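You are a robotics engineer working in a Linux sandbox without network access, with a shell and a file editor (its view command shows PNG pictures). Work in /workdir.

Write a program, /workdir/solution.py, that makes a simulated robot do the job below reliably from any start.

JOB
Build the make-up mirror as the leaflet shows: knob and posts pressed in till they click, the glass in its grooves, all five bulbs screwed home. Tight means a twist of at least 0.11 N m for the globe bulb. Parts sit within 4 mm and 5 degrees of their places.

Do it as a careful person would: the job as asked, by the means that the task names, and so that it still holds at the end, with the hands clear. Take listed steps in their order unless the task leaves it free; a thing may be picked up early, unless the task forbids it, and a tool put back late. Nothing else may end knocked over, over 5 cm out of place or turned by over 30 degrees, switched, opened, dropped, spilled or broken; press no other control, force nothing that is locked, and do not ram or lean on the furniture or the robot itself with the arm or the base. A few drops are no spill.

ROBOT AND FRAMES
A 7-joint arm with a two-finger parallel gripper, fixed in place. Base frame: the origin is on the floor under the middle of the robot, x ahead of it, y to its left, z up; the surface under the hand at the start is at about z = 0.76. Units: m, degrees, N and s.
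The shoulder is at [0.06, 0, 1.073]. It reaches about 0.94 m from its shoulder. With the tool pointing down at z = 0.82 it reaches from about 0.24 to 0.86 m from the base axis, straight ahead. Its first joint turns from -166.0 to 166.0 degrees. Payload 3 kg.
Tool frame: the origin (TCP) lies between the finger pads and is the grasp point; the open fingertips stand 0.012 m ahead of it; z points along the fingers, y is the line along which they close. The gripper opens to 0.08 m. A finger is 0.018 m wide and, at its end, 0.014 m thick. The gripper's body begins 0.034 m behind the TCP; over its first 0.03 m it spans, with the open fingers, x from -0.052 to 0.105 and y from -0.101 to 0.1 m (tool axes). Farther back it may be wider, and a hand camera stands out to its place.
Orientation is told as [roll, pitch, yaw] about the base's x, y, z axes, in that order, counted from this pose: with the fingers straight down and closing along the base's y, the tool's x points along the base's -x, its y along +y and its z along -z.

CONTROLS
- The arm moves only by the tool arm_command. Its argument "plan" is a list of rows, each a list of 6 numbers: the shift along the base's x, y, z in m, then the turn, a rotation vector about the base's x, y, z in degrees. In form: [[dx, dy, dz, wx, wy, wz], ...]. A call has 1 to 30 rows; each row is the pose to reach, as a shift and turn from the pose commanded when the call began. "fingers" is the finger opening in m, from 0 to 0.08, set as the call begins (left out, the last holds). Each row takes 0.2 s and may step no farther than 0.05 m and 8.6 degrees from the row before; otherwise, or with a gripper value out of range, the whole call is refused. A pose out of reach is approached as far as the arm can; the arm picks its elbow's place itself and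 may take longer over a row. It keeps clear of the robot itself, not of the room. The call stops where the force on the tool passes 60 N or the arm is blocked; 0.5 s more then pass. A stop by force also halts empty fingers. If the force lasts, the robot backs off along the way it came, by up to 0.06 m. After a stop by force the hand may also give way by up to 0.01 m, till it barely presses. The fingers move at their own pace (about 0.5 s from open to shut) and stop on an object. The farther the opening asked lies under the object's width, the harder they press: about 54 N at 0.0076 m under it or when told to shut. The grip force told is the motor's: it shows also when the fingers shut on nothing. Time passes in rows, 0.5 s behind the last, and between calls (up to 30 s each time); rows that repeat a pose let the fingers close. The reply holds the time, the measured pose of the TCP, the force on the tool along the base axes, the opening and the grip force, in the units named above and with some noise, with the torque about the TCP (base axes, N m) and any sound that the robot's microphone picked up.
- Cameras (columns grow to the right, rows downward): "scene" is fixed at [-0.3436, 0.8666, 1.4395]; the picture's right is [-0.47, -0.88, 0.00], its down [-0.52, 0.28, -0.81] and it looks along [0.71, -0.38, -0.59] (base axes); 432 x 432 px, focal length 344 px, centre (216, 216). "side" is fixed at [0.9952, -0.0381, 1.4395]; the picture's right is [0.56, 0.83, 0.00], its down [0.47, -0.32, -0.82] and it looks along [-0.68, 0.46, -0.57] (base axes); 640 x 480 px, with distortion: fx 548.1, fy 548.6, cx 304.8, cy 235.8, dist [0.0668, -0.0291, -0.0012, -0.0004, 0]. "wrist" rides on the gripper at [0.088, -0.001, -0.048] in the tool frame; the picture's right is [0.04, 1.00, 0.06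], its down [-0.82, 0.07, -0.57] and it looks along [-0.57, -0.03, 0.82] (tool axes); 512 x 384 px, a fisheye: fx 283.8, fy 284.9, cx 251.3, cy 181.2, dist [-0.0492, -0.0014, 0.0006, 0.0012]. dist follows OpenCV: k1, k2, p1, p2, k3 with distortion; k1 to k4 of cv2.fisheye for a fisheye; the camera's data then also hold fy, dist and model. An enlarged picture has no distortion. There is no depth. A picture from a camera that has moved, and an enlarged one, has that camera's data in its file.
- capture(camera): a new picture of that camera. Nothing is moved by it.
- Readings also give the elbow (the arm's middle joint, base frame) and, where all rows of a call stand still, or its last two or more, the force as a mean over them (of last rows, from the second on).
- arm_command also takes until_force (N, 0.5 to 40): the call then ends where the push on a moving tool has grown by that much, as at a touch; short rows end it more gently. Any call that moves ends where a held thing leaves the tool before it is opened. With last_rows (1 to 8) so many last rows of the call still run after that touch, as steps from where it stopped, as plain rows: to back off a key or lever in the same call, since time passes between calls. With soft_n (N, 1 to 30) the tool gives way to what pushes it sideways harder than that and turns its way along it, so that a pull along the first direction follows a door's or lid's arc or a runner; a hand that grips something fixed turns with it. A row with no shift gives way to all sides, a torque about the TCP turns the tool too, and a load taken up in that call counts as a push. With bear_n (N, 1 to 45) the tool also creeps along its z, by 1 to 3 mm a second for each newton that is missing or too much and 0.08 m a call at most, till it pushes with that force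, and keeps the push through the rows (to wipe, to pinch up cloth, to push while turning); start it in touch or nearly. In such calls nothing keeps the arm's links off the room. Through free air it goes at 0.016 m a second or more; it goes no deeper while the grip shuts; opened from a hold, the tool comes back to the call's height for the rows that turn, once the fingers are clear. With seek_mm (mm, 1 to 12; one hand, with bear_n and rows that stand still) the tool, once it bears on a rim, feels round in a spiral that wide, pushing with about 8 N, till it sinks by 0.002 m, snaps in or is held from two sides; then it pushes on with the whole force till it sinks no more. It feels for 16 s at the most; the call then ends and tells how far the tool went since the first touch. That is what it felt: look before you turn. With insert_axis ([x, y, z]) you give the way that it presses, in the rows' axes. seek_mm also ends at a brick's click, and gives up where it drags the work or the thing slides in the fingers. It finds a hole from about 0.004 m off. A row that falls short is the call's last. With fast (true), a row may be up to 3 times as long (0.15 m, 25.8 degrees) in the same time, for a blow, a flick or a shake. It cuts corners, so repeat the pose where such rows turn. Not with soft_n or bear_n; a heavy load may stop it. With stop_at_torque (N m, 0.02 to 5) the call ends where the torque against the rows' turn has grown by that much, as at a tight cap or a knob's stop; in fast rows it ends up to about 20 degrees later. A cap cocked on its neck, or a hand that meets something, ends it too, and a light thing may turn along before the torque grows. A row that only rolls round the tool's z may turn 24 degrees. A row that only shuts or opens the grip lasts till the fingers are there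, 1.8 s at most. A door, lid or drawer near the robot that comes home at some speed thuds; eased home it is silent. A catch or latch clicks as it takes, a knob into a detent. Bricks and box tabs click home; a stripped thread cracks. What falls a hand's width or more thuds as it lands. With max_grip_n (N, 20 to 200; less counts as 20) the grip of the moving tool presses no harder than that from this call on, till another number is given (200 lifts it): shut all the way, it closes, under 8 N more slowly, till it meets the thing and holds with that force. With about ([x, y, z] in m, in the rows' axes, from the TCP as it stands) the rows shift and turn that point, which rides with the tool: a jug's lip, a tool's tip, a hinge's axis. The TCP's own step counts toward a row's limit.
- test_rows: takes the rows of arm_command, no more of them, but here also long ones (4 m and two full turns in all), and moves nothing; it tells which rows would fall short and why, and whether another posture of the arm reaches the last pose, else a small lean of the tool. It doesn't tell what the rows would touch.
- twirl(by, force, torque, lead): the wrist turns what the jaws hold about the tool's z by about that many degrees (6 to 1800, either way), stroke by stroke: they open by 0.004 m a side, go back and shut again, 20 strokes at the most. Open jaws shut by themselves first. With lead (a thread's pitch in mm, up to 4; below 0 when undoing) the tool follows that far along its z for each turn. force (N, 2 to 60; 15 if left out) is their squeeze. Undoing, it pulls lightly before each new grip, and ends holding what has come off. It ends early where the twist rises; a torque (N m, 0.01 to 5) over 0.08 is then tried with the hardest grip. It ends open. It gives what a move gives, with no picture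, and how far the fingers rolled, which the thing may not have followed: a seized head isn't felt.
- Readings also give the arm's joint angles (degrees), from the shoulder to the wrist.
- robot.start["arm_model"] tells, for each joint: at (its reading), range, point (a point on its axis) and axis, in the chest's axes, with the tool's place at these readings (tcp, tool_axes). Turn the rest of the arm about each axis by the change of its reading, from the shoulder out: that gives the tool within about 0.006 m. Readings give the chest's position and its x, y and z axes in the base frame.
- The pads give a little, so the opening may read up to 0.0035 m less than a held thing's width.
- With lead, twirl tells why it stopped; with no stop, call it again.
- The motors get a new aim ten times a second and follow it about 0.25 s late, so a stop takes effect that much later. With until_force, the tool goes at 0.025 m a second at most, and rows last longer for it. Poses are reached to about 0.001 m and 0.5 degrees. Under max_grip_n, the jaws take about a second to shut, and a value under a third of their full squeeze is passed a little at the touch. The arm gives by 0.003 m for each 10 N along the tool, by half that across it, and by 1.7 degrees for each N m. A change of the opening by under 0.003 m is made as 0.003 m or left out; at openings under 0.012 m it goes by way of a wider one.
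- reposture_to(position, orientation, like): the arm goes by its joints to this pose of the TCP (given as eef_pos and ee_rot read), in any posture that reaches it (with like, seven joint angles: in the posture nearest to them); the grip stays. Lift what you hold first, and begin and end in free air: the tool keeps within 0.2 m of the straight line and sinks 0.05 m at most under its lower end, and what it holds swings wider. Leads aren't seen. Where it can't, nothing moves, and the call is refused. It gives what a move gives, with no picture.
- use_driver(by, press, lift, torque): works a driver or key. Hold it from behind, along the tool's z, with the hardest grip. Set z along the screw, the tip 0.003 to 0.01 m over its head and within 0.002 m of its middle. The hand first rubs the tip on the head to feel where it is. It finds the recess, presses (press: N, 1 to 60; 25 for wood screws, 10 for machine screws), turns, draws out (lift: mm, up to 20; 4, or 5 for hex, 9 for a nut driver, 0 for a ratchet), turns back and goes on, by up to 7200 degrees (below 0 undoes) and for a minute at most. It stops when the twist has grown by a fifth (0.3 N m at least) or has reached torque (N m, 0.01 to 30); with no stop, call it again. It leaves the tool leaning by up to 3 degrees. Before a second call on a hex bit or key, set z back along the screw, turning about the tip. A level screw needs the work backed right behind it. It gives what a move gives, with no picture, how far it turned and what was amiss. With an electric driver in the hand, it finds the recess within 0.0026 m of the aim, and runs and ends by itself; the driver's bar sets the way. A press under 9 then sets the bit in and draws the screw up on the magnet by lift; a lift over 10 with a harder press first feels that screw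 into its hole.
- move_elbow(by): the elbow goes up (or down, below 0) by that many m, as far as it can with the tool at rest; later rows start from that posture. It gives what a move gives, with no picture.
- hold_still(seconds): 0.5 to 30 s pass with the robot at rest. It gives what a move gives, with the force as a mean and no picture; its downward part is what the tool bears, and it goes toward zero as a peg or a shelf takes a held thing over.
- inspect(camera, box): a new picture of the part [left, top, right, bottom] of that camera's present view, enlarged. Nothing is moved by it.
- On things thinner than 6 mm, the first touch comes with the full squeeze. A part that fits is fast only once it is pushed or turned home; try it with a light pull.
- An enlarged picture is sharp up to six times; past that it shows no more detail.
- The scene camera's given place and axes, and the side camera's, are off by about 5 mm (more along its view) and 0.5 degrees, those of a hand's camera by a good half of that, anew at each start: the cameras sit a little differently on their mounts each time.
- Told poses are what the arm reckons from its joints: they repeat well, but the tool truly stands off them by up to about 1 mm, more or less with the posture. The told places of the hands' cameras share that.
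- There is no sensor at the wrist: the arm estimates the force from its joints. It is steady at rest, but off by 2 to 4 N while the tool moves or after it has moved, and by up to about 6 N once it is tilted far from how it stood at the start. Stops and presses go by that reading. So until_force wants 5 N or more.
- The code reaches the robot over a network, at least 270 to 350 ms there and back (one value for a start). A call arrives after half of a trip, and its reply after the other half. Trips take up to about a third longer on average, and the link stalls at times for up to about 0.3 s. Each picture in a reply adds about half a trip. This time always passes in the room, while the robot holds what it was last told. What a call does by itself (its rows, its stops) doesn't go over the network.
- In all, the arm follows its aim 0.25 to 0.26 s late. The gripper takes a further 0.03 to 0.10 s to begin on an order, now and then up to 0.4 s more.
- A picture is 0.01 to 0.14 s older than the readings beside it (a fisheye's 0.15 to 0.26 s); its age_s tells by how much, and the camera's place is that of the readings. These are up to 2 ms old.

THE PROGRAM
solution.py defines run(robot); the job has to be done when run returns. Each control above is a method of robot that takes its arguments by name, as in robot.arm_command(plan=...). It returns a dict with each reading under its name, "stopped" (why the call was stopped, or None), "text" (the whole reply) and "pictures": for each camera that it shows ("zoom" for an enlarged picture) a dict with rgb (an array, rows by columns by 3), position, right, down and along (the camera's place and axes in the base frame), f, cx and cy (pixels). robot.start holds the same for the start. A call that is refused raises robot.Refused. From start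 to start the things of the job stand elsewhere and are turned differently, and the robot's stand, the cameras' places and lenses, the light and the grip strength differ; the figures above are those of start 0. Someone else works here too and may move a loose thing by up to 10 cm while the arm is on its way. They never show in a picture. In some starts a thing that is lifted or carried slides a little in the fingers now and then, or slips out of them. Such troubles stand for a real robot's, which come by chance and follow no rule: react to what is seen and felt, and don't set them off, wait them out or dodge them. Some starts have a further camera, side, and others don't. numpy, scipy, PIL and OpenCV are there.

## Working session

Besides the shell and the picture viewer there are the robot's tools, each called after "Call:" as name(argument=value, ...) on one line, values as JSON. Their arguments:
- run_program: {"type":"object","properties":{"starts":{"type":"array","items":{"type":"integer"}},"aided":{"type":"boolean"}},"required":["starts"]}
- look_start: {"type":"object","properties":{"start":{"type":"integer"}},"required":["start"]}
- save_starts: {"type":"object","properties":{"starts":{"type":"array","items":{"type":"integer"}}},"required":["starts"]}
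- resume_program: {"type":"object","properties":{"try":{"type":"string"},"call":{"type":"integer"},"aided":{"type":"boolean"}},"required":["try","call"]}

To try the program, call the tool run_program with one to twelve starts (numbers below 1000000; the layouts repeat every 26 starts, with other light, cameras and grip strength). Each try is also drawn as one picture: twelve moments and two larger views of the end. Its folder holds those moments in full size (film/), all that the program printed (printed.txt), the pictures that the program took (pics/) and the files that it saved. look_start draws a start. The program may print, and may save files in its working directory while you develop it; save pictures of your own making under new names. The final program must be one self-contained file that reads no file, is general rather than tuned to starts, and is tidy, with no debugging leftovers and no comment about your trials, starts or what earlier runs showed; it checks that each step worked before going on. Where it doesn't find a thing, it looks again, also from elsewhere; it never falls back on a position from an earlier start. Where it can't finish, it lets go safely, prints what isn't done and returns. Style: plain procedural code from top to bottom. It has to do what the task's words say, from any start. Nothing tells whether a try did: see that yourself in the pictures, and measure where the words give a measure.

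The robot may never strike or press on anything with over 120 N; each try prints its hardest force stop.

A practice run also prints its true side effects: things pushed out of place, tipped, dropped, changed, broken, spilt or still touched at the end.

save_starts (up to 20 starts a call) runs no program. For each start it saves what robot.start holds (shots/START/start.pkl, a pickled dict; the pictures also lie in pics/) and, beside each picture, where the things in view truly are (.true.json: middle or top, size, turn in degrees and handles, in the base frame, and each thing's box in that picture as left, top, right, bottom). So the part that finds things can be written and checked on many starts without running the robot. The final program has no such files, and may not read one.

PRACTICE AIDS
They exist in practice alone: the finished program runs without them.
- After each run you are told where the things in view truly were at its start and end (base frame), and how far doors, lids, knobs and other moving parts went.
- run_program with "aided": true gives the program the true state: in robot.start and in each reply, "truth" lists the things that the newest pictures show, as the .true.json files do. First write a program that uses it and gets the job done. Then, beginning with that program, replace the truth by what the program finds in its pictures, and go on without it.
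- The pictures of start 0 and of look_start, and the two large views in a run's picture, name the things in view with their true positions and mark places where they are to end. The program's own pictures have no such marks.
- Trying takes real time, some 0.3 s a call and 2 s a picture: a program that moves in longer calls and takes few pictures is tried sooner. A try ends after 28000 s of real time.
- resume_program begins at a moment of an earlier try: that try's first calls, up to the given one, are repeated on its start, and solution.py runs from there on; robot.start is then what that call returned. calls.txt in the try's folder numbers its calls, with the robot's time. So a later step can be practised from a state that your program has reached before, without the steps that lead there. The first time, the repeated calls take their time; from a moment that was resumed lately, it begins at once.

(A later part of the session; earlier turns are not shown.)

```bash
cd /workdir && cat src/h_hand.py
```

```text
# ------------------------------------------------------------------ measuring parts closely

# For each kind, the middles (x toward the camera) and radii of the pictures that it is measured in.
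SPOTS = {'base': [(BASE[2] * EZ, 135)], 'knob': [(9 * EZ, 32)], 'post': [(145 * EZ, 30), (40 * EZ, 50)],
         'glass': [(80 * EZ, 120), ([80, 0, 105], 28), ([85, 0, 10], 28)],
         'rail': [(25 * EZ, 140), ([60, 0, 25], 40)], 'bulb': [(-8 * EZ, 48)]}


def pictures_of(name, pose):
    side = [np.sign((compose(ARM['pose'], ARM['camera'])[0] - pose[0]) @ pose[1][:, 0]), 1, 1]
    return [close_view(on_part(pose, np.multiply(middle, side)), radius * MM)
            for middle, radius in SPOTS[kind_of(name)]]


def refit(name, views, pose, play, pivot=None):
    """Fits a part from starting poses within its play, and again round the best while that gains."""
    screens, drawing = screens_but(name), drawing_of(name)
    hinge = compose(inverse(pose), pivot or (pose[0], LEVEL))
    nudges = [np.zeros(6)] + [size * step for step in np.diag(play) if step.max() >= 1
                              for size in (-2.2, -0.9, 0.9, 2.2)]
    for _ in range(4):
        finds = []
        for nudge in nudges:
            moved = compose(compose(pose, hinge), (nudge[:3] * MM, turn(nudge[3:])))
            found, match = fit(views, drawing, compose(moved, inverse(hinge)), play, pivot=moved, screens=screens)
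            finds.append((found, match - 0.015 * nudge.any()))
        pose, match = ranked(views, drawing, finds, screens)[0]
        if match < finds[0][1] + 0.03:
            break
    show(name, views, (pose, match), drawing)  #D
    return pose, match


def locate(name, views):
    """Measures a loose part near where it was last seen; the last picture has to bear it out."""
    kind, guesses, pivot = kind_of(name), [PLACE[name]], None
    play = {'bulb': [3, 3, 2, 6, 6, 8], 'knob': [3, 3, 0.5, 0, 0, 0],
            'post': [2, 2, 1, 0.7, 0.7, 4]}.get(kind, [3, 3, 0.5, 0, 0, 1.5])
    if kind == 'glass' and KIT['clipped']:  # it may lean in its clips
        play[3], pivot = 2.5, (on_part(PLACE[name], GLASS[2] * EZ), PLACE[name][1])
    if kind == 'post':
        guesses.append((PLACE[name][0], PLACE[name][1] @ turn(90 * EZ)))
    if kind == 'post' and is_lying(name):  # either end may be its top
        play, pivot = [2, 2, 3, 1, 1, 2], box_of(name, PLACE[name])[:2]
        guesses += [(on_part(pose, POST[2] * EZ), pose[1] @ turn(180 * EX)) for pose in guesses]
    finds = [refit(name, views, guess, play, pivot) for guess in guesses]
    pose = best_of(finds)[0]
    match = fit(views[-1:], drawing_of(name), pose, [0.5] * 6, (1, 0.7), screens=screens_but(name))[1]
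    print('   locate', name, loc(pose), 'change', loc(pose, PLACE[name]), '%.2f' % match, np.array([f[1] for f in finds]) if len(finds) > 2 else '')  #D
    if match < 0.35:
        raise LookupError(f'the {kind} is not where it was')
    PLACE[name] = pose


def face(name, axes):
    """Brings the camera to where it sees the whole of a part."""
    kind = kind_of(name)
    set_fingers(0.08)
    go_and_see(name, on_part(PLACE[name], skin_of(kind)[::17]), axes, 0.15 + SPOTS[kind][0][1] * MM)


def look_in_hand(earlier=()):
    """Measures how the held part sits between the fingers, where it may have slid.
    Earlier pictures of it count as well."""
    name, pose = ARM['held'], compose(ARM['pose'], ARM['grip'])
    views = pictures_of(name, pose)
    views = [dict(view, told=views[0]['told'], screens=views[0]['screens'][:-1]) for view in [*earlier, *views]]
    play = {'bulb': [2, 0.4, 2, 4, 5, 4],
            'glass': [1, 0.4, 0.3, 0.5, 1, 0.5]}.get(kind_of(name), [2, 0.4, 2, 0.5, 2, 0.5])
    found, match = refit(name, views, pose, play, ARM['pose'])
    if match < 0.7:
        wider = refit(name, views, pose, np.multiply(play, [2, 1, 2.5, 1, 2, 1]), ARM['pose'])
        found, match = best_of([(found, match + 0.03), wider])
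    print('   in hand', name, loc(found, pose), '%.2f' % match, vs_truth(name, found))  #D
    if match < 0.25:
        raise RuntimeError(f'the {kind_of(name)} is not to be seen in the fingers')
    ARM['grip'] = compose(inverse(ARM['pose']), found)


# ------------------------------------------------------------------ choosing grips
# A grasp is a pose of the tool at a part; a grip is the part's pose in the tool's frame.

# For each kind: how high it is gripped, what the fingers open beyond its width and how deep it goes
# into its seat (mm), the squeeze and the push in that grip (N), and the turns after which it is the same.
ANY_WAY = range(0, 360, 15)
HANDLING = {
    'knob': dict(grip=16.0, extra=12, depth=11.45, squeeze=200, push=22, twins=ANY_WAY),
    'post': dict(grip=141.0, extra=18, depth=20.7, squeeze=200, push=45, twins=(0, 180)),
    'glass': dict(grip=109.0, extra=20, depth=134.3, squeeze=200, push=0, twins=(0, 180)),
    'rail': dict(grip=14.5, extra=12, depth=11.1, squeeze=200, push=15, twins=(0, 180)),
    'bulb': dict(grip=4.0, extra=10, depth=7.5, squeeze=25, push=0, twins=ANY_WAY)}


def span_of(name, grip):
    """From where to where a part reaches between the pads."""
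    points = on_part(grip, skin_of(kind_of(name)))
    across = points[np.abs(points[:, [0, 2]]).max(1) < 10 * MM, 1]
    return np.array([across.min(initial=0), across.max(initial=0)])


def opening_for(name, grip):
    return min(np.ptp(span_of(name, grip)) + HANDLING[kind_of(name)]['extra'] * MM, 0.08)


def backed(tool, distance):
    return shifted(tool, -distance * tool[1][:, 2])


def bulb_grasps(bulb, steps, extra):
    """Across the globe, best with the cap toward the camera; or else from end to end."""
    yaw, pitch, roll = grid(*map(range, (0, -30, -20), (360, 61, 21), steps)).reshape(-1, 3).T
    angles = np.c_[roll, pitch, yaw + heading(bulb[1][:, 2])]
    tools = Rotation.from_euler('xyz', angles, degrees=True).as_matrix() @ TOOL_DOWN
    caps, costs, grasps = -bulb[1][:, 2] @ tools, extra + (pitch / 35) ** 2 + (roll / 25) ** 2, []
    fingertips = hand_blocks(0.044)[[0, 3]].swapaxes(0, 1)
    for axes, cap, cost, lean in zip(tools, caps, costs, tilt_of(caps @ turn(15 * EY))):
        if abs(cap[1]) < 0.75 and cap[2] > -0.75:
            aside = 4 * np.sign(cap[0]) * (abs(cap[1]) > 0.6)  # keeps the fingers off the neck
            cost += lean / 25 + 5 * abs(cap[1]) + 5 * (cap[0] < -0.1) + abs(aside)
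            for globe in np.array([[aside, 0, short] for short in (0, 3, 6)]):
                if box_gaps(globe + np.outer([14, 19, 25], cap), *fingertips).min() > 10:
                    grasps.append((cost + globe[2] / 2.5, (bulb[0] - axes @ globe * MM, axes)))
        elif abs(cap[1]) > 0.88 and abs(cap[0]) < 0.37 and cap[2] < 0.33:
            middle = axes @ [16 * cap[0], 16 * cap[1] - 5.5 * np.sign(cap[1]), 0] * MM
            grasps.append((cost + 8 + 30 * (1 - abs(cap[1])), (bulb[0] + middle, axes)))
    return grasps


def fallen_post_grasps(post):
    """Anywhere along a lying post, above its axis, so that the fingertips stay off the ground."""
    choices = grid(range(0, 360, 90), range(-90, 91, 5), range(141, 60, -15), [4, 7]).reshape(-1, 4)
    grasps = []
    for yaw, pitch, height, above in choices:
        axes, rest = post[1] @ tool_axes(yaw, pitch), POST[2] - height
        if axes[2, 2] < -0.5 and rest * np.cos(np.radians(pitch)) < 25:
            point = on_part(post, height * EZ) + above * MM * EZ
            grasps.append((abs(pitch) / 12 + above / 4 + abs(height - 110) / 30, (point, axes)))
    return grasps


def grasps_of(name):
    """The grasps of a part, each with a cost for how awkward it is."""
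    kind, part = kind_of(name), PLACE[name]
    if kind == 'bulb':
        return bulb_grasps(part, (10, 10, 10), 0) + bulb_grasps(part, (7, 2, 8), 9)
    if kind == 'post' and is_lying(name):
        return fallen_post_grasps(part)
    yaws = range(0, 360, {'knob': 15, 'post': 90}.get(kind, 180))
    shifts, grasps = {'glass': [-9], 'rail': [0, -28, 28, -52, 52]}.get(kind, [0]), []
    for yaw, pitch, shift in grid(yaws, range(-80, 81, 5), shifts).reshape(-1, 3):
        point = HANDLING[kind]['grip'] * EZ + shift * turn(yaw * EZ)[:, 0]
        grasps.append((abs(pitch) / 12 + abs(shift) / 30,
                       (on_part(part, point), part[1] @ tool_axes(yaw, pitch))))
    return grasps


def failures_at(tool):
    """How often the fingers have met something in a grasp like this one."""
    return sum(length(tool[0] - other[0]) < 0.015 and abs(tool[1][:, 1] @ other[1][:, 1]) > 0.91
               for other in KIT['failed'])


def tightness(tools, widths, around, rise):
    """A cost for how tight it is at these poses, and behind and above them."""
    widths = np.broadcast_to(widths, len(tools))
    room = leeway(tools, widths, around)
    for others in ([backed(tool, 0.02) for tool in tools], [backed(tool, 0.04) for tool in tools],
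                   [shifted(tool, rise * EZ) for tool in tools]):
        left = np.flatnonzero(room > 1)
        if len(left):
            room[left] = np.minimum(room[left], leeway([others[k] for k in left], widths[left], around))
    return np.where(room > 1, 14 / np.maximum(room, 1), np.inf)


def come_to(tools, width, where, *skipped):
    """Brings the hand to just short of the roomiest of some poses, and gives that one."""
    costs = tightness(tools, width, obstacles(*skipped), 0.04) + np.abs(postures(tools)[0][:, 6] + 100) / 50
    if costs.min() == np.inf:
        raise RuntimeError(f'there is no room {where}')
    set_fingers(width)
    travel(backed(tools[costs.argmin()], 0.04))
    return tools[costs.argmin()]


def best_twin(name, seat, grip, around):
    """Which way round to put a part into its seat, held like that: the cost and its pose."""
    how = HANDLING[kind_of(name)]
    seats = [spun(seat, yaw) for yaw in (ANY_WAY if is_lying(name) else how['twins'])]
    tools = [compose(pose, inverse(grip)) for pose in seats]
    costs = tightness(tools, opening_for(name, grip), around, (how['depth'] + 15) * MM)
    angles, slack = postures(tools)
    costs += np.abs(angles[:, 6] + 10) / 300 + 10 / np.maximum(slack, 1)
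    return costs.min(), seats[costs.argmin()]


def best_grasp(name, seat):
    """The grasp that suits both the place where a part lies and its seat: its cost and pose."""
    grasps = [(cost + 8 * failures_at(tool), tool) for cost, tool in grasps_of(name)]
    grasps.sort(key=lambda grasp: grasp[0])
    around, best, at_seat = obstacles(name), (np.inf, None), {}
    for first in range(0, len(grasps), 60):
        costs, tools = zip(*grasps[first:first + 60])
        if costs[0] + 3 > best[0]:
            break
        grips = [compose(inverse(tool), PLACE[name]) for tool in tools]
        widths = [opening_for(name, grip) for grip in grips]
        costs = costs + tightness(tools, widths, around, 0 if is_lying(name) else LIFT)
        for index in np.argsort(costs):
            if costs[index] + 0.7 < best[0]:
                hold = first + index
                if kind_of(name) in ('knob', 'bulb'):  # round: only the hand's lean counts
                    hold = tuple(np.round(12 * grips[index][1] @ seat[1][2]))
                if hold not in at_seat:
                    at_seat[hold] = best_twin(name, seat, grips[index], around)[0]
                if costs[index] + at_seat[hold] < best[0]:
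                    best = costs[index] + at_seat[hold], tools[index]
    return best


def grasp_for(name, seat):
    cost, grasp = best_grasp(name, seat)
    if grasp is None:
        raise RuntimeError(f'there is no room to grip the {kind_of(name)}')
    print('   grasp', name, '%.1f' % cost, loc((grasp[0], grasp[1] @ TOOL_DOWN)))  #D
    return grasp


def way_into(seat):
    cost, pose = best_twin(ARM['held'], seat, ARM['grip'], obstacles())
    if cost == np.inf:
        raise RuntimeError(f"there is no room to put the {kind_of(ARM['held'])} down")
    return pose


# ------------------------------------------------------------------ handling

def check_hold():
    if ARM['width'] < 0.3 * ARM['gripped']:
        raise LookupError(f"the {kind_of(ARM['held'])} has slipped out of the fingers")


def take_hold(name, seat):
    """Looks at a part twice on the way in and grips it."""
    kind = kind_of(name)
    face(name, turn(40 * EZ) @ grasp_for(name, seat)[1])
    views = pictures_of(name, PLACE[name])
    locate(name, views)
    for _ in range(3):
        planned = grasp_for(name, seat)
        grip = compose(inverse(planned), PLACE[name])
        set_fingers(opening_for(name, grip))
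        travel(backed(planned, 0.04))
        views.append(close_view(planned[0], min(SPOTS[kind][0][1] * MM, 0.06)))
        locate(name, views)
        grasp = compose(PLACE[name], inverse(grip))
        if kind == 'bulb':
            turned = length(swing(planned[1] @ grip[1][:, 2], PLACE[name][1][:, 2]))
            grasp = PLACE[name][0] - planned[1] @ grip[0], planned[1]
        else:
            turned = length(turn_of(grasp[1] @ planned[1].T))
        if length(grasp[0] - planned[0]) < 2 * MM and turned < 6:
            break
    if creep(backed(grasp, 0.025)):
        creep(grasp)
    if length(ARM['pose'][0] - grasp[0]) > 2 * MM:
        KIT['failed'].append(grasp)
        raise RuntimeError(f'the fingers met something beside the {kind}')
    set_fingers(0, HANDLING[kind]['squeeze'])
    print('   gripped %.1f of %.1f' % (ARM['width'] * 1000, np.ptp(span_of(name, grip)) * 1000), 'off', (ARM['pose'][0] - grasp[0]) * 1000, ARM['force'])  #D
    width = np.ptp(span_of(name, grip))
    if abs(ARM['width'] + MM - width) > max(3.5 * MM, 0.16 * width) or ARM['width'] < MM:
        raise RuntimeError(f'the fingers missed the {kind}')
    ARM.update(held=name, grip=compose(inverse(ARM['pose']), PLACE[name]), gripped=ARM['width'])


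def pull_up():
    """Raises the held part, too gently to lift the board. Tells whether it came along."""
    name = ARM['held']
    way = PLACE[name][1][:, 2] if kind_of(name) == 'post' else EZ
    goal = backed(ARM['aim'], LIFT) if is_lying(name) else shifted(ARM['aim'], LIFT * way)
    came = creep(goal, 1.5 * MM, 8) or creep(goal, 1.5 * MM, 8)
    check_hold()
    return came


def let_go():
    name, ARM['held'] = ARM['held'], None
    PLACE[name], width = compose(ARM['pose'], ARM['grip']), ARM['width']
    if name == 'glass':  # it settles between the fingers before they leave it
        set_fingers(width + 3.2 * MM)
        follow([ARM['aim']] * 10)
    set_fingers(min(width + (HANDLING[kind_of(name)]['extra'] + 1) * MM, 0.08))
    glide(backed(ARM['aim'], 0.045), 0.012)


def pick_up(name, seat):
    """Grips a part and lifts it. Tells whether it came; if not, it is left where it is."""
    take_hold(name, seat)
    if pull_up():
        return True
    creep(compose(PLACE[name], inverse(ARM['grip'])), 1.5 * MM)
    let_go()
    return False


def gap_to(seat):
    return (compose(ARM['pose'], ARM['grip'])[0] - seat[0])[2] / MM


def hover_over(seat, depth):
    """Brings the held part over a seat and measures it there. Gives its pose in that seat."""
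    seat, earlier = way_into(seat), []
    tool = compose(shifted(seat, (depth + 0.02) * EZ), inverse(ARM['grip']))
    if ARM['held'] == 'glass':  # from another place it mirrors other edges, but its own stay
        travel(shifted(tool, 0.03 * EZ))
        earlier = pictures_of('glass', compose(ARM['pose'], ARM['grip']))
    travel(tool)
    check_hold()
    look_in_hand(earlier)
    return seat


def sink_to(seat):
    """Goes straight down till the held part rests. Tells whether it is in its seat then."""
    if gap_to(seat) < 12 or creep(shifted(ARM['aim'], -(gap_to(seat) - 8) * MM * EZ)):
        creep(shifted(ARM['aim'], -(gap_to(seat) + 6) * MM * EZ), 0.002)
    check_hold()
    print('   lowered', ARM['held'], loc(compose(ARM['pose'], ARM['grip']), seat), ARM['force'], ARM['heard'])  #D
    return gap_to(seat) < (12 if ARM['held'] == 'glass' else 4) or 'snap' in ARM['heard']


def lower_into(seat, depth):
    """Lowers the held part into its seat, and feels for the way in where it meets the rim."""
    tool, ARM['heard'] = compose(seat, inverse(ARM['grip'])), ''
    glide(shifted(tool, (depth + 0.015) * EZ), 0.01)
    creep(shifted(tool, (depth + 0.003) * EZ))
    miss = (compose(ARM['pose'], ARM['grip'])[0] - seat[0]) * [1, 1, 0]
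    if (not depth or creep(shifted(tool, (depth - 0.005) * EZ - 0.5 * miss), 0.002)) and sink_to(seat):
        return
    if depth:
        print('   on the rim at %.1f' % gap_to(seat))  #D
        note(ARM['robot'].arm_command(plan=[[0] * 6] * 3, bear_n=10, seek_mm=3, insert_axis=[0, 0, -1]))
    if not sink_to(seat):
        raise RuntimeError(f"the {kind_of(ARM['held'])} did not go all the way down")


def feel_into(seat, depth):
    """Lowers the held bulb into its socket, lightly, as a push could lever the rail off its posts.
    Where it meets the rim, it tries again a little to each side."""
    tool = compose(seat, inverse(ARM['grip']))
    sides = turn(heading(tool[1][:, 1]) * EZ)[:, :2] * MM
    for aside in ((0, 0), (0, 1.5), (0, -1.5), (1.5, 0), (-1.5, 0), (0, 3), (0, -3)):
        aim = shifted(tool, sides @ aside)
        glide(shifted(aim, (depth + 0.003) * EZ), 0.005)
        miss = (ARM['pose'][0] - aim[0]) * [1, 1, 0]
        creep(shifted(aim, -0.5 * miss), 1.5 * MM)
        check_hold()
        print('   felt', aside, loc(compose(ARM['pose'], ARM['grip']), seat), ARM['force'])  #D
        if gap_to(seat) < 3.3:
            return
    raise RuntimeError('the bulb did not go into its socket')


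def press(limit):
    """Pushes straight down, harder and harder, till a click or till the limit in N."""
    start = ARM['pose']
    for _ in range(20):
        if 'snap' in ARM['heard'] or ARM['force'][2] > limit:
            break
        drift = (ARM['pose'][0] - start[0]) * [1, 1, 0]
        twist = turn_of(ARM['pose'][1] @ start[1].T)
        upright = ARM['aim'][0] - drift, turn(-twist) @ ARM['aim'][1]
        follow([shifted(upright, -deeper * MM * EZ) for deeper in (0.7, 1.4, 2, 2.5, 2.5)])
        if start[0][2] - ARM['pose'][0][2] > 2.8 * MM:
            break
    print('   pressed', (ARM['pose'][0] - start[0]) * 1000, ARM['force'], ARM['heard'])  #D
    follow([ARM['pose']] * 2)
```

```bash
cd /workdir && cat src/i_room.py src/j_steps.py src/k_run.py
```

```text
# ------------------------------------------------------------------ making room

def free_spot(name):
    """A pose in which a part can rest on the front of the board, well away from all else."""
    kind, board = kind_of(name), PLACE['board']
    spots = on_part(board, grid(range(-300, 301, 15), range(-125, -50, 10), [0]).reshape(-1, 3))
    span = np.linspace(-1, 1, 9)[:, None] * box_of(name, board)[2][0] * board[1][:, 0]
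    parts = np.array([pose[0] for other, pose in PLACE.items() if other not in (name, 'board')])
    bare, apart = (cKDTree(points[:, :2]).query((spots[:, None] + span)[..., :2])[0].min(1)
                   for points in (obstacles(name).data, parts))
    spot = spots[np.argmax(np.minimum(bare, 0.4 * apart))]
    if kind != 'bulb':
        return spot, board[1]
    axes = PLACE[name][1]
    lying = turn(heading(axes[:, 2]) * EZ) @ turn(71 * EY)[:, 2]
    return spot + GLOBE * KIT['scale'] * MM * EZ, turn(swing(axes[:, 2], lying)) @ axes


def clipped_spot():
    """A pose of the glass in one or both of its clips, away from a loose knob, or None."""
    board, around, best = PLACE['board'], obstacles('glass', 'board'), (None, -1)
    for shift in (0, -50, 50, -90, 90, 120):
        spot = on_part(board, CLIPS + shift * EX), board[1]
        skin = on_part(spot, skin_of('glass'))
        apart = min([0.07] + [cKDTree(skin).query(PLACE[name][0])[0] for name in loose_parts('knob')])
        if around.query(skin)[0].min() > 9 * MM:
            best = best_of([best, (spot, apart - abs(shift) * MM / 10)])
    return best[0]


def see_clips(spot):
    """Measures the clips. Gives the held glass's pose in them, corrected."""
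    clips = on_part(PLACE['board'], CLIPS), PLACE['board'][1]
    tops = on_part(clips, [[-56, 0, 23], [56, 0, 23]])
    go_and_see('clips', tops, way_into(spot)[1] @ ARM['grip'][1].T, 0.24)
    pose, match = refit('clips', [close_view(top, 0.035) for top in tops], clips, [3, 3, 0.3, 0, 0, 1.5])
    print('   clips', loc(pose, clips), '%.2f' % match)  #D
    if match < 0.3:
        raise LookupError('the clips are not where they were')
    return compose(pose, compose(inverse(clips), spot))


def set_aside(name):
    """Puts a part down on a free spot; the glass, which topples easily, goes into its clips."""
    in_clips = name == 'glass' and (ARM['held'] or not KIT['clipped']) and clipped_spot()
    spot, depth = (in_clips, 22 * KIT['scale'] * MM) if in_clips else (free_spot(name), 0)
    print('   setting aside', name, loc(PLACE[name]), 'to', loc(spot))  #D
    if not ARM['held'] and not pick_up(name, spot):
        raise RuntimeError(f'the {kind_of(name)} is stuck')
    lower_into(hover_over(see_clips(spot) if in_clips else spot, depth), depth)
    let_go()
    KIT['clipped'] |= bool(in_clips)
    locate(name, pictures_of(name, PLACE[name]))
    checkpoint(name + ' aside')  #D


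def rock_post():
    """Rocks the gripped post about its foot, under a pull that is too light to lift the board.
    Tells whether it came out."""
    tool, post, idle = ARM['pose'], compose(ARM['pose'], ARM['grip']), ARM['force'][2]
    foot, shares = on_part(post, 7 * EZ), (1 - np.cos(np.linspace(0, np.pi, 31)[1:])) / 2
    for sway in (angle * post[1][:, 1] for angle in (22, -22, 16, -16, 11, -11)):
        spins = [turn(share * sway) for share in shares[9::5]]
        poses = [(foot + spin @ (tool[0] - foot), spin @ tool[1]) for spin in spins]
        if leeway(poses, ARM['width'], obstacles()).min() > 2:
            break
    else:
        return False
    print('   rocking', sway, idle)  #D
    for _ in range(5):
        for sign in (1, -1):
            pull = idle - ARM['force'][2]
            follow([shifted(ARM['aim'], 0.3 * MM * (11 - pull) * EZ)])
            rows = [[0, 0, share * MM, *(sign * share * sway).tolist()] for share in shares]
            about = ARM['aim'][1] @ tool[1].T @ (foot - tool[0])
            note(ARM['robot'].arm_command(plan=rows, about=about.tolist()))
            print('     rock', (ARM['pose'][0] - tool[0]) * 1000, ARM['force'])  #D
            check_hold()
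        if idle - ARM['force'][2] < 5 and ARM['pose'][0][2] > tool[0][2] + 4 * MM:
            return pull_up()
    return False


def work_loose(name, seat):
    """Walks a wedged post out of its holder. That jolts the board, so the glass is clipped first."""
    if kind_of(name) != 'post':
        raise RuntimeError(f'the {kind_of(name)} is stuck')
    if loose_parts('glass') and not KIT['clipped']:
        set_aside('glass')
    KIT['surveyed'] = False
    for _ in range(10):
        take_hold(name, seat)
        free = rock_post()
        look_in_hand()
        if free:
            return
        let_go()
    raise RuntimeError('the post is stuck in its holder')


def cost_with(changes, name, seat):
    """What a part's best grasp would cost if some parts were in other places."""
    before = dict(PLACE)
    PLACE.update(changes)
    cost = best_grasp(name, seat)[0]
    PLACE.clear()
    PLACE.update(before)
    return cost


def make_room(name, seat):
    """Lays a part more handily, or else takes a neighbour out of its way."""
    spot, gone = free_spot(name), {}
    if cost_with({}, name, spot) + cost_with({name: spot}, name, seat) < np.inf:
        return set_aside(name)
    for other in sorted(loose_parts(), key=lambda other: length(PLACE[other][0] - PLACE[name][0]))[1:]:
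        if cost_with({}, other, free_spot(other)) < np.inf:
            gone[other] = shifted(PLACE[other], -EZ)
            if min(cost_with(gone, name, goal) for goal in (seat, spot)) < np.inf:
                return set_aside(other)
    raise RuntimeError(f'there is no room to grip the {kind_of(name)}')


def draw_near():
    """Slides the base toward the robot, if an upright hand could not reach all its bulbs."""
    base, shifts = PLACE['base'], np.arange(0, 101, 5)
    tops = on_part(base, SEATS['bulb'] + grid([0], -shifts, [45])[0]).reshape(-1, 3)
    slack = postures([(top, tool_axes(heading(top))) for top in tops])[1].reshape(-1, 5).min(1)
    if slack[0] > 6:
        return
    shift = shifts[np.argmax(np.minimum(slack, 16))]
    print('   drawing near by', shift, slack[:8])  #D
    for name in loose_parts('bulb'):
        x, y, _ = compose(inverse(base), PLACE[name])[0] / MM
        if abs(x) < BASE[0] + 40 and 0 < -y < BASE[1] + shift + 40:
            set_aside(name)
    tools = [(on_part(base, [x, BASE[1] + 20 - pitch / 2, 24]), base[1] @ tool_axes(90, pitch))
             for pitch in (0, -8, -16) for x in (0, -25, 25)]
    tool = come_to(tools, 0.08, 'behind the base')
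    forward = -MM * base[1][:, 1]
    pushed = creep(tool) and creep(shifted(tool, (shift + 10) * forward), 0.002, 14)
    glide(shifted(ARM['aim'], -5 * forward))
    glide(shifted(ARM['aim'], 0.06 * EZ), 0.012)
    move_mirror(shifted(base, shift * forward))
    survey()
    if not pushed:
        raise RuntimeError('the base did not slide')


def clear_back():
    """Fetches the bulbs that the finished mirror would shut in. Gives those that have to wait."""
    built = dict(zip(PARTS[:5], (seat_at(point) for points in SEATS.values() for point in points)))
    waiting = []
    for name in loose_parts('bulb'):
        later = cost_with(built, name, free_spot(name))
        now = cost_with({}, name, free_spot(name)) if later > 15 else later
        if now == np.inf or now > 20 and len(vacant('post')) == 2:
            waiting.append(name)
        elif later > now + 4:
            set_aside(name)
    return waiting
# ------------------------------------------------------------------ the leaflet's steps

def see_seat(kind, point, axes):
    """Measures where the mirror stands, on the parts that make up a seat."""
    hosts = {'knob': ['base'], 'post': ['base'], 'bulb': ['rail']}.get(kind, ['post 1', 'post 2'])
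    mouths = [seat_at(point + HANDLING[kind]['depth'] * EZ)[0]]
    if len(hosts) > 1:
        mouths = [on_part(PLACE[host], POST[2] * EZ) for host in hosts]
    rims = np.vstack([ring(mouth + MM * EZ, 0.013, 4)[:, :3] for mouth in mouths])
    go_and_see(hosts[0], rims, axes, 0.17 if kind in ('knob', 'bulb') else 0.24)
    changes = []
    for host, mouth in zip(hosts, mouths):
        views = pictures_of(host, PLACE[host]) + [close_view(mouth, 0.04) for _ in range(2 - len(hosts))]
        lean = 0.3 * (len(hosts) - 1)
        pose, match = refit(host, views, PLACE[host], [3, 3, 0.3, lean, lean, 1.5])
        print('   seat:', host, loc(pose, PLACE[host]), '%.2f' % match)  #D
        if match < 0.5:
            raise LookupError('the mirror is not where it was')
        changes.append(compose(pose, inverse(PLACE[host])))
    found = [change[0] + change[1] @ mouth for change, mouth in zip(changes, mouths)]
    yaw = turn_of(changes[0][1])[2]
    if len(hosts) > 1:
        yaw = heading(found[1] - found[0]) - heading(mouths[1] - mouths[0])
    shift = (np.mean(found, axis=0) - np.mean(mouths, axis=0)) * [1, 1, 0]
    move_mirror(shifted(spun(PLACE['base'], yaw, np.mean(mouths, axis=0)), shift))


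def see_rail(socket, play):
    """Measures the mirror once more, on the rail round a socket, from where the hand is.
    Tells whether enough of it showed."""
    views = [close_view(socket, radius) for radius in (0.11, 0.05)]
    pose, match = refit('rail', views, PLACE['rail'], play, (socket, LEVEL))
    print('   rail', loc(pose, PLACE['rail']), '%.2f' % match)  #D
    if match > 0.55:
        base = compose(pose, compose(inverse(PLACE['rail']), PLACE['base']))
        move_mirror((np.r_[base[0][:2], PLACE['base'][0][2]], base[1]))
    return match > 0.55


def put_in(name, point):
    """Takes a part to its seat, and presses it home if it is one that clicks."""
    kind = kind_of(name)
    depth = HANDLING[kind]['depth'] * KIT['scale'] * MM
    if kind == 'post' and is_lying(name):
        set_aside(name)
    if not ARM['held'] and not pick_up(name, seat_at(point)):
        work_loose(name, seat_at(point))
    checkpoint(name + ' held')  #D
    axes = way_into(seat_at(point))[1] @ ARM['grip'][1].T
    see_seat(kind, point, turn((kind == 'bulb') * swing(axes[:, 2], -EZ)) @ axes)
    seat = hover_over(seat_at(point), depth)
    if kind == 'bulb':
        see_rail(seat_at(point - 30 * EZ)[0], [0.9, 0.9, 0.9, 0, 0, 0.3])
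        feel_into((seat_at(point)[0], seat[1]), depth)
    else:
        lower_into(seat, depth)
    if HANDLING[kind]['push']:
        press(HANDLING[kind]['push'])
    let_go()
    note_fitted(name, point)


def offset_of(name):
    """Looks at a fitted part. Gives how far it is from its seat along the base's axes, in mm."""
    lean = 6 if kind_of(name) == 'bulb' else 0.7
    pose, match = refit(name, pictures_of(name, PLACE[name]), PLACE[name], [1, 1, 2, lean, lean, 0.7])
    print('   offset', name, loc(pose, PLACE[name]), '%.2f' % match, vs_truth(name, pose))  #D
    if match < 0.3:
        del KIT['fitted'][name]
        raise LookupError(f'the {kind_of(name)} is not to be seen in its seat')
    return compose(inverse(PLACE[name]), pose)[0] / MM


def come_over(name, height, width, yaws):
    """Brings the hand, pointing down and turned by one of these angles against the mirror, over a
    fitted part. Gives its pose at that height on the part."""
    see_seat(kind_of(name), KIT['fitted'][name], turn(swing(ARM['aim'][1][:, 2], -EZ)) @ ARM['aim'][1])
    tools = [(on_part(PLACE[name], height * EZ), PLACE['base'][1] @ tool_axes(yaw)) for yaw in yaws]
    return come_to(tools, width, f'over the {kind_of(name)}', name)


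def press_on_top(name):
    """Presses a part home with the shut fingertips."""
    tool = come_over(name, SIZES[kind_of(name)][2] + 12, 0, range(0, 360, 15))
    offset_of(name)
    creep(shifted(tool, -3 * MM * EZ))
    press(HARDEST_PUSH)
    glide(backed(ARM['aim'], 0.045), 0.012)
    set_fingers(0.08)


def twist(degrees, torque):
    """Turns the bulb between the fingers. Tells whether the twist rose to this torque."""
    reply = ARM['robot'].twirl(by=degrees, force=12, torque=torque, lead=PITCH)
    note(reply)
    print('   twirl', degrees, torque, 'z %.1f' % (1000 * ARM['pose'][0][2]), ARM['force'], str(reply['stopped'])[-24:], reply['fingers rolled'], ARM['joints'][6], 'w %.0f t %.0f' % (ARM['width'] * 1000, reply['time_s']), spin_truth())  #D
    if ARM['width'] < GLOBE * MM:
        raise LookupError('the bulb is not between the fingers')
    return 'rose to the torque' in str(reply['stopped'])


def screw_in(tool):
    """Turns a bulb stroke by stroke, each from this pose. Tells whether it seated."""
    for _ in range(14):
        if twist(STROKE, SEATING_TORQUE):
            return True
        tool = shifted(tool, -PITCH * STROKE / 360 * MM * EZ)
        glide(tool)
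    return False


def screw_home(name):
    """Screws a bulb in. It is tightened by the shortest turns, as the mirror may turn along."""
    width = (2 * GLOBE * KIT['scale'] + HANDLING['bulb']['extra']) * MM
    tool = come_over(name, HANDLING['bulb']['grip'], width, (STROKE / 2, STROKE / 2 + 180))
    tool = shifted(tool, (offset_of(name)[2] - 1) * MM * EZ)
    if not creep(tool):
        raise RuntimeError('the fingers met something beside the bulb')
    checkpoint(name + ' in socket')  #D
    if name in KIT['screwed'] or screw_in(tool):
        KIT['screwed'].add(name)
        PLACE[name] = seat_at(KIT['fitted'][name] - THREAD * EZ)
    margins = [0.025] * 5 + [0.005] * 2
    tight = name in KIT['screwed'] and any(twist(6, TIGHT_TORQUE + margin) for margin in margins)
    glide(backed(ARM['aim'], 0.07), 0.015)
    see_rail(on_part(PLACE[name], -30 * EZ), [1, 1, 0.5, 0, 0, 3])
    if not tight:
        KIT['screwed'].discard(name)
        raise RuntimeError('the bulb did not get tight')


def make_fast(name):
    """Sees to it that a fitted part is all the way home."""
    kind = kind_of(name)
    if kind == 'bulb':
        screw_home(name)
    elif kind in ('knob', 'post') and 'snap' not in ARM['heard']:
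        press_on_top(name)
        if 'snap' not in ARM['heard']:
            raise RuntimeError(f'the {kind} did not click')
    elif kind == 'glass':
        face(name, tool_axes(heading(PLACE['base'][1][:, 1]), -10))
    if offset_of(name)[2] > 2.5:
        raise RuntimeError(f'the {kind} stands too high')
    KIT['fast'].add(name)
    checkpoint(name + ' fast')  #D
# ------------------------------------------------------------------ the whole job

def next_part(kind, waiting):
    """The farthest empty seat for a kind of part, and the part that is handiest for it.
    Where a bulb waits to be fetched, the part is taken from near it to the seat far from it."""
    focus = PLACE[waiting[0]][0] if waiting else ARM['shoulder']
    point = max(vacant(kind), key=lambda point: length(seat_at(point)[0] - focus))
    if ARM['held']:
        return ARM['held'], point
    if not loose_parts(kind):
        raise LookupError(f'no {kind} is to be seen')
    seat = seat_at(point)
    near = focus if waiting else seat[0]
    for _ in range(4):
        cost, name = min((cost_with({}, name, seat) + 10 * length(PLACE[name][0] - near), name)
                         for name in loose_parts(kind))
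        if cost < np.inf:
            break
        make_room(name, seat)
    return name, point


def build():
    """Does what is left of the leaflet's steps, in their order."""
    for name in set(KIT['fitted']) - KIT['fast']:
        face(name, ARM['aim'][1])
        make_fast(name)
    for kind in SEATS:
        while vacant(kind):
            if ARM['held'] and kind_of(ARM['held']) != kind:
                set_aside(ARM['held'])
            if not KIT['surveyed']:
                survey()
            waiting = clear_back() if kind in ('post', 'glass', 'rail') and not ARM['held'] else []
            if kind == 'post' and len(vacant(kind)) == 2 and not ARM['held']:
                draw_near()
            name, point = next_part(kind, waiting)
            put_in(name, point)
            make_fast(name)


def get_clear():
    """Finds out whether a part is still in the hand, and backs away from the work."""
    note(ARM['robot'].hold_still(seconds=1))
    if ARM['held'] and ARM['width'] < 0.3 * ARM['gripped']:
        ARM['held'], KIT['surveyed'] = None, False
    if not ARM['held']:
        set_fingers(min(ARM['width'] + 0.008, 0.08))
    for _ in range(8 if ARM['held'] else 3):
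        if not PLACE or leeway([ARM['aim']], ARM['width'], obstacles(), bool(ARM['held']))[0] > 12:
            break
        creep(shifted(ARM['aim'], 0.02 * (EZ if ARM['held'] else -ARM['aim'][1][:, 2])), 0.002, 8)


def withdraw(home):
    """Puts down what is still in the hand and goes back to where the arm began."""
    try:
        get_clear()
        if ARM['held']:
            set_aside(ARM['held'])
        if PLACE:
            travel(home)
    except (LookupError, RuntimeError, ARM['robot'].Refused) as trouble:
        print(f'While withdrawing: {trouble}')
        if ARM['held']:
            creep(shifted(ARM['aim'], (TABLE_HEIGHT - ARM['aim'][0][2]) * EZ))
            let_go()


def keep_building():
    """Builds on after any trouble, till the mirror is done or one part has had all its tries."""
    troubles = 0
    while troubles < TRIES:
        done = len(KIT['fast'])
        try:
            if troubles:
                get_clear()
            if not KIT['surveyed']:
                survey()
                checkpoint('survey')  #D
            if ARM['held'] and troubles == TRIES // 2:  # for a new grip
                set_aside(ARM['held'])
            build()
            break
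        except (LookupError, RuntimeError, ARM['robot'].Refused) as trouble:
            print(f'Trouble: {trouble}')
            if type(trouble) in (KeyError, IndexError): import traceback; print(traceback.format_exc())  #D
            checkpoint('TROUBLE')  #D
            troubles = 1 if len(KIT['fast']) > done else troubles + 1
            if isinstance(trouble, LookupError) or troubles % 2 == 0:
                KIT['surveyed'] = False


def run(robot):
    wake(robot)
    home = shifted(ARM['pose'], 0.08 * EZ)
    keep_building()
    withdraw(home)
    undone = [name for name in PARTS if name not in KIT['fast']]
    print('Not done: ' + ', '.join(undone) if undone else 'The mirror is built.')
```

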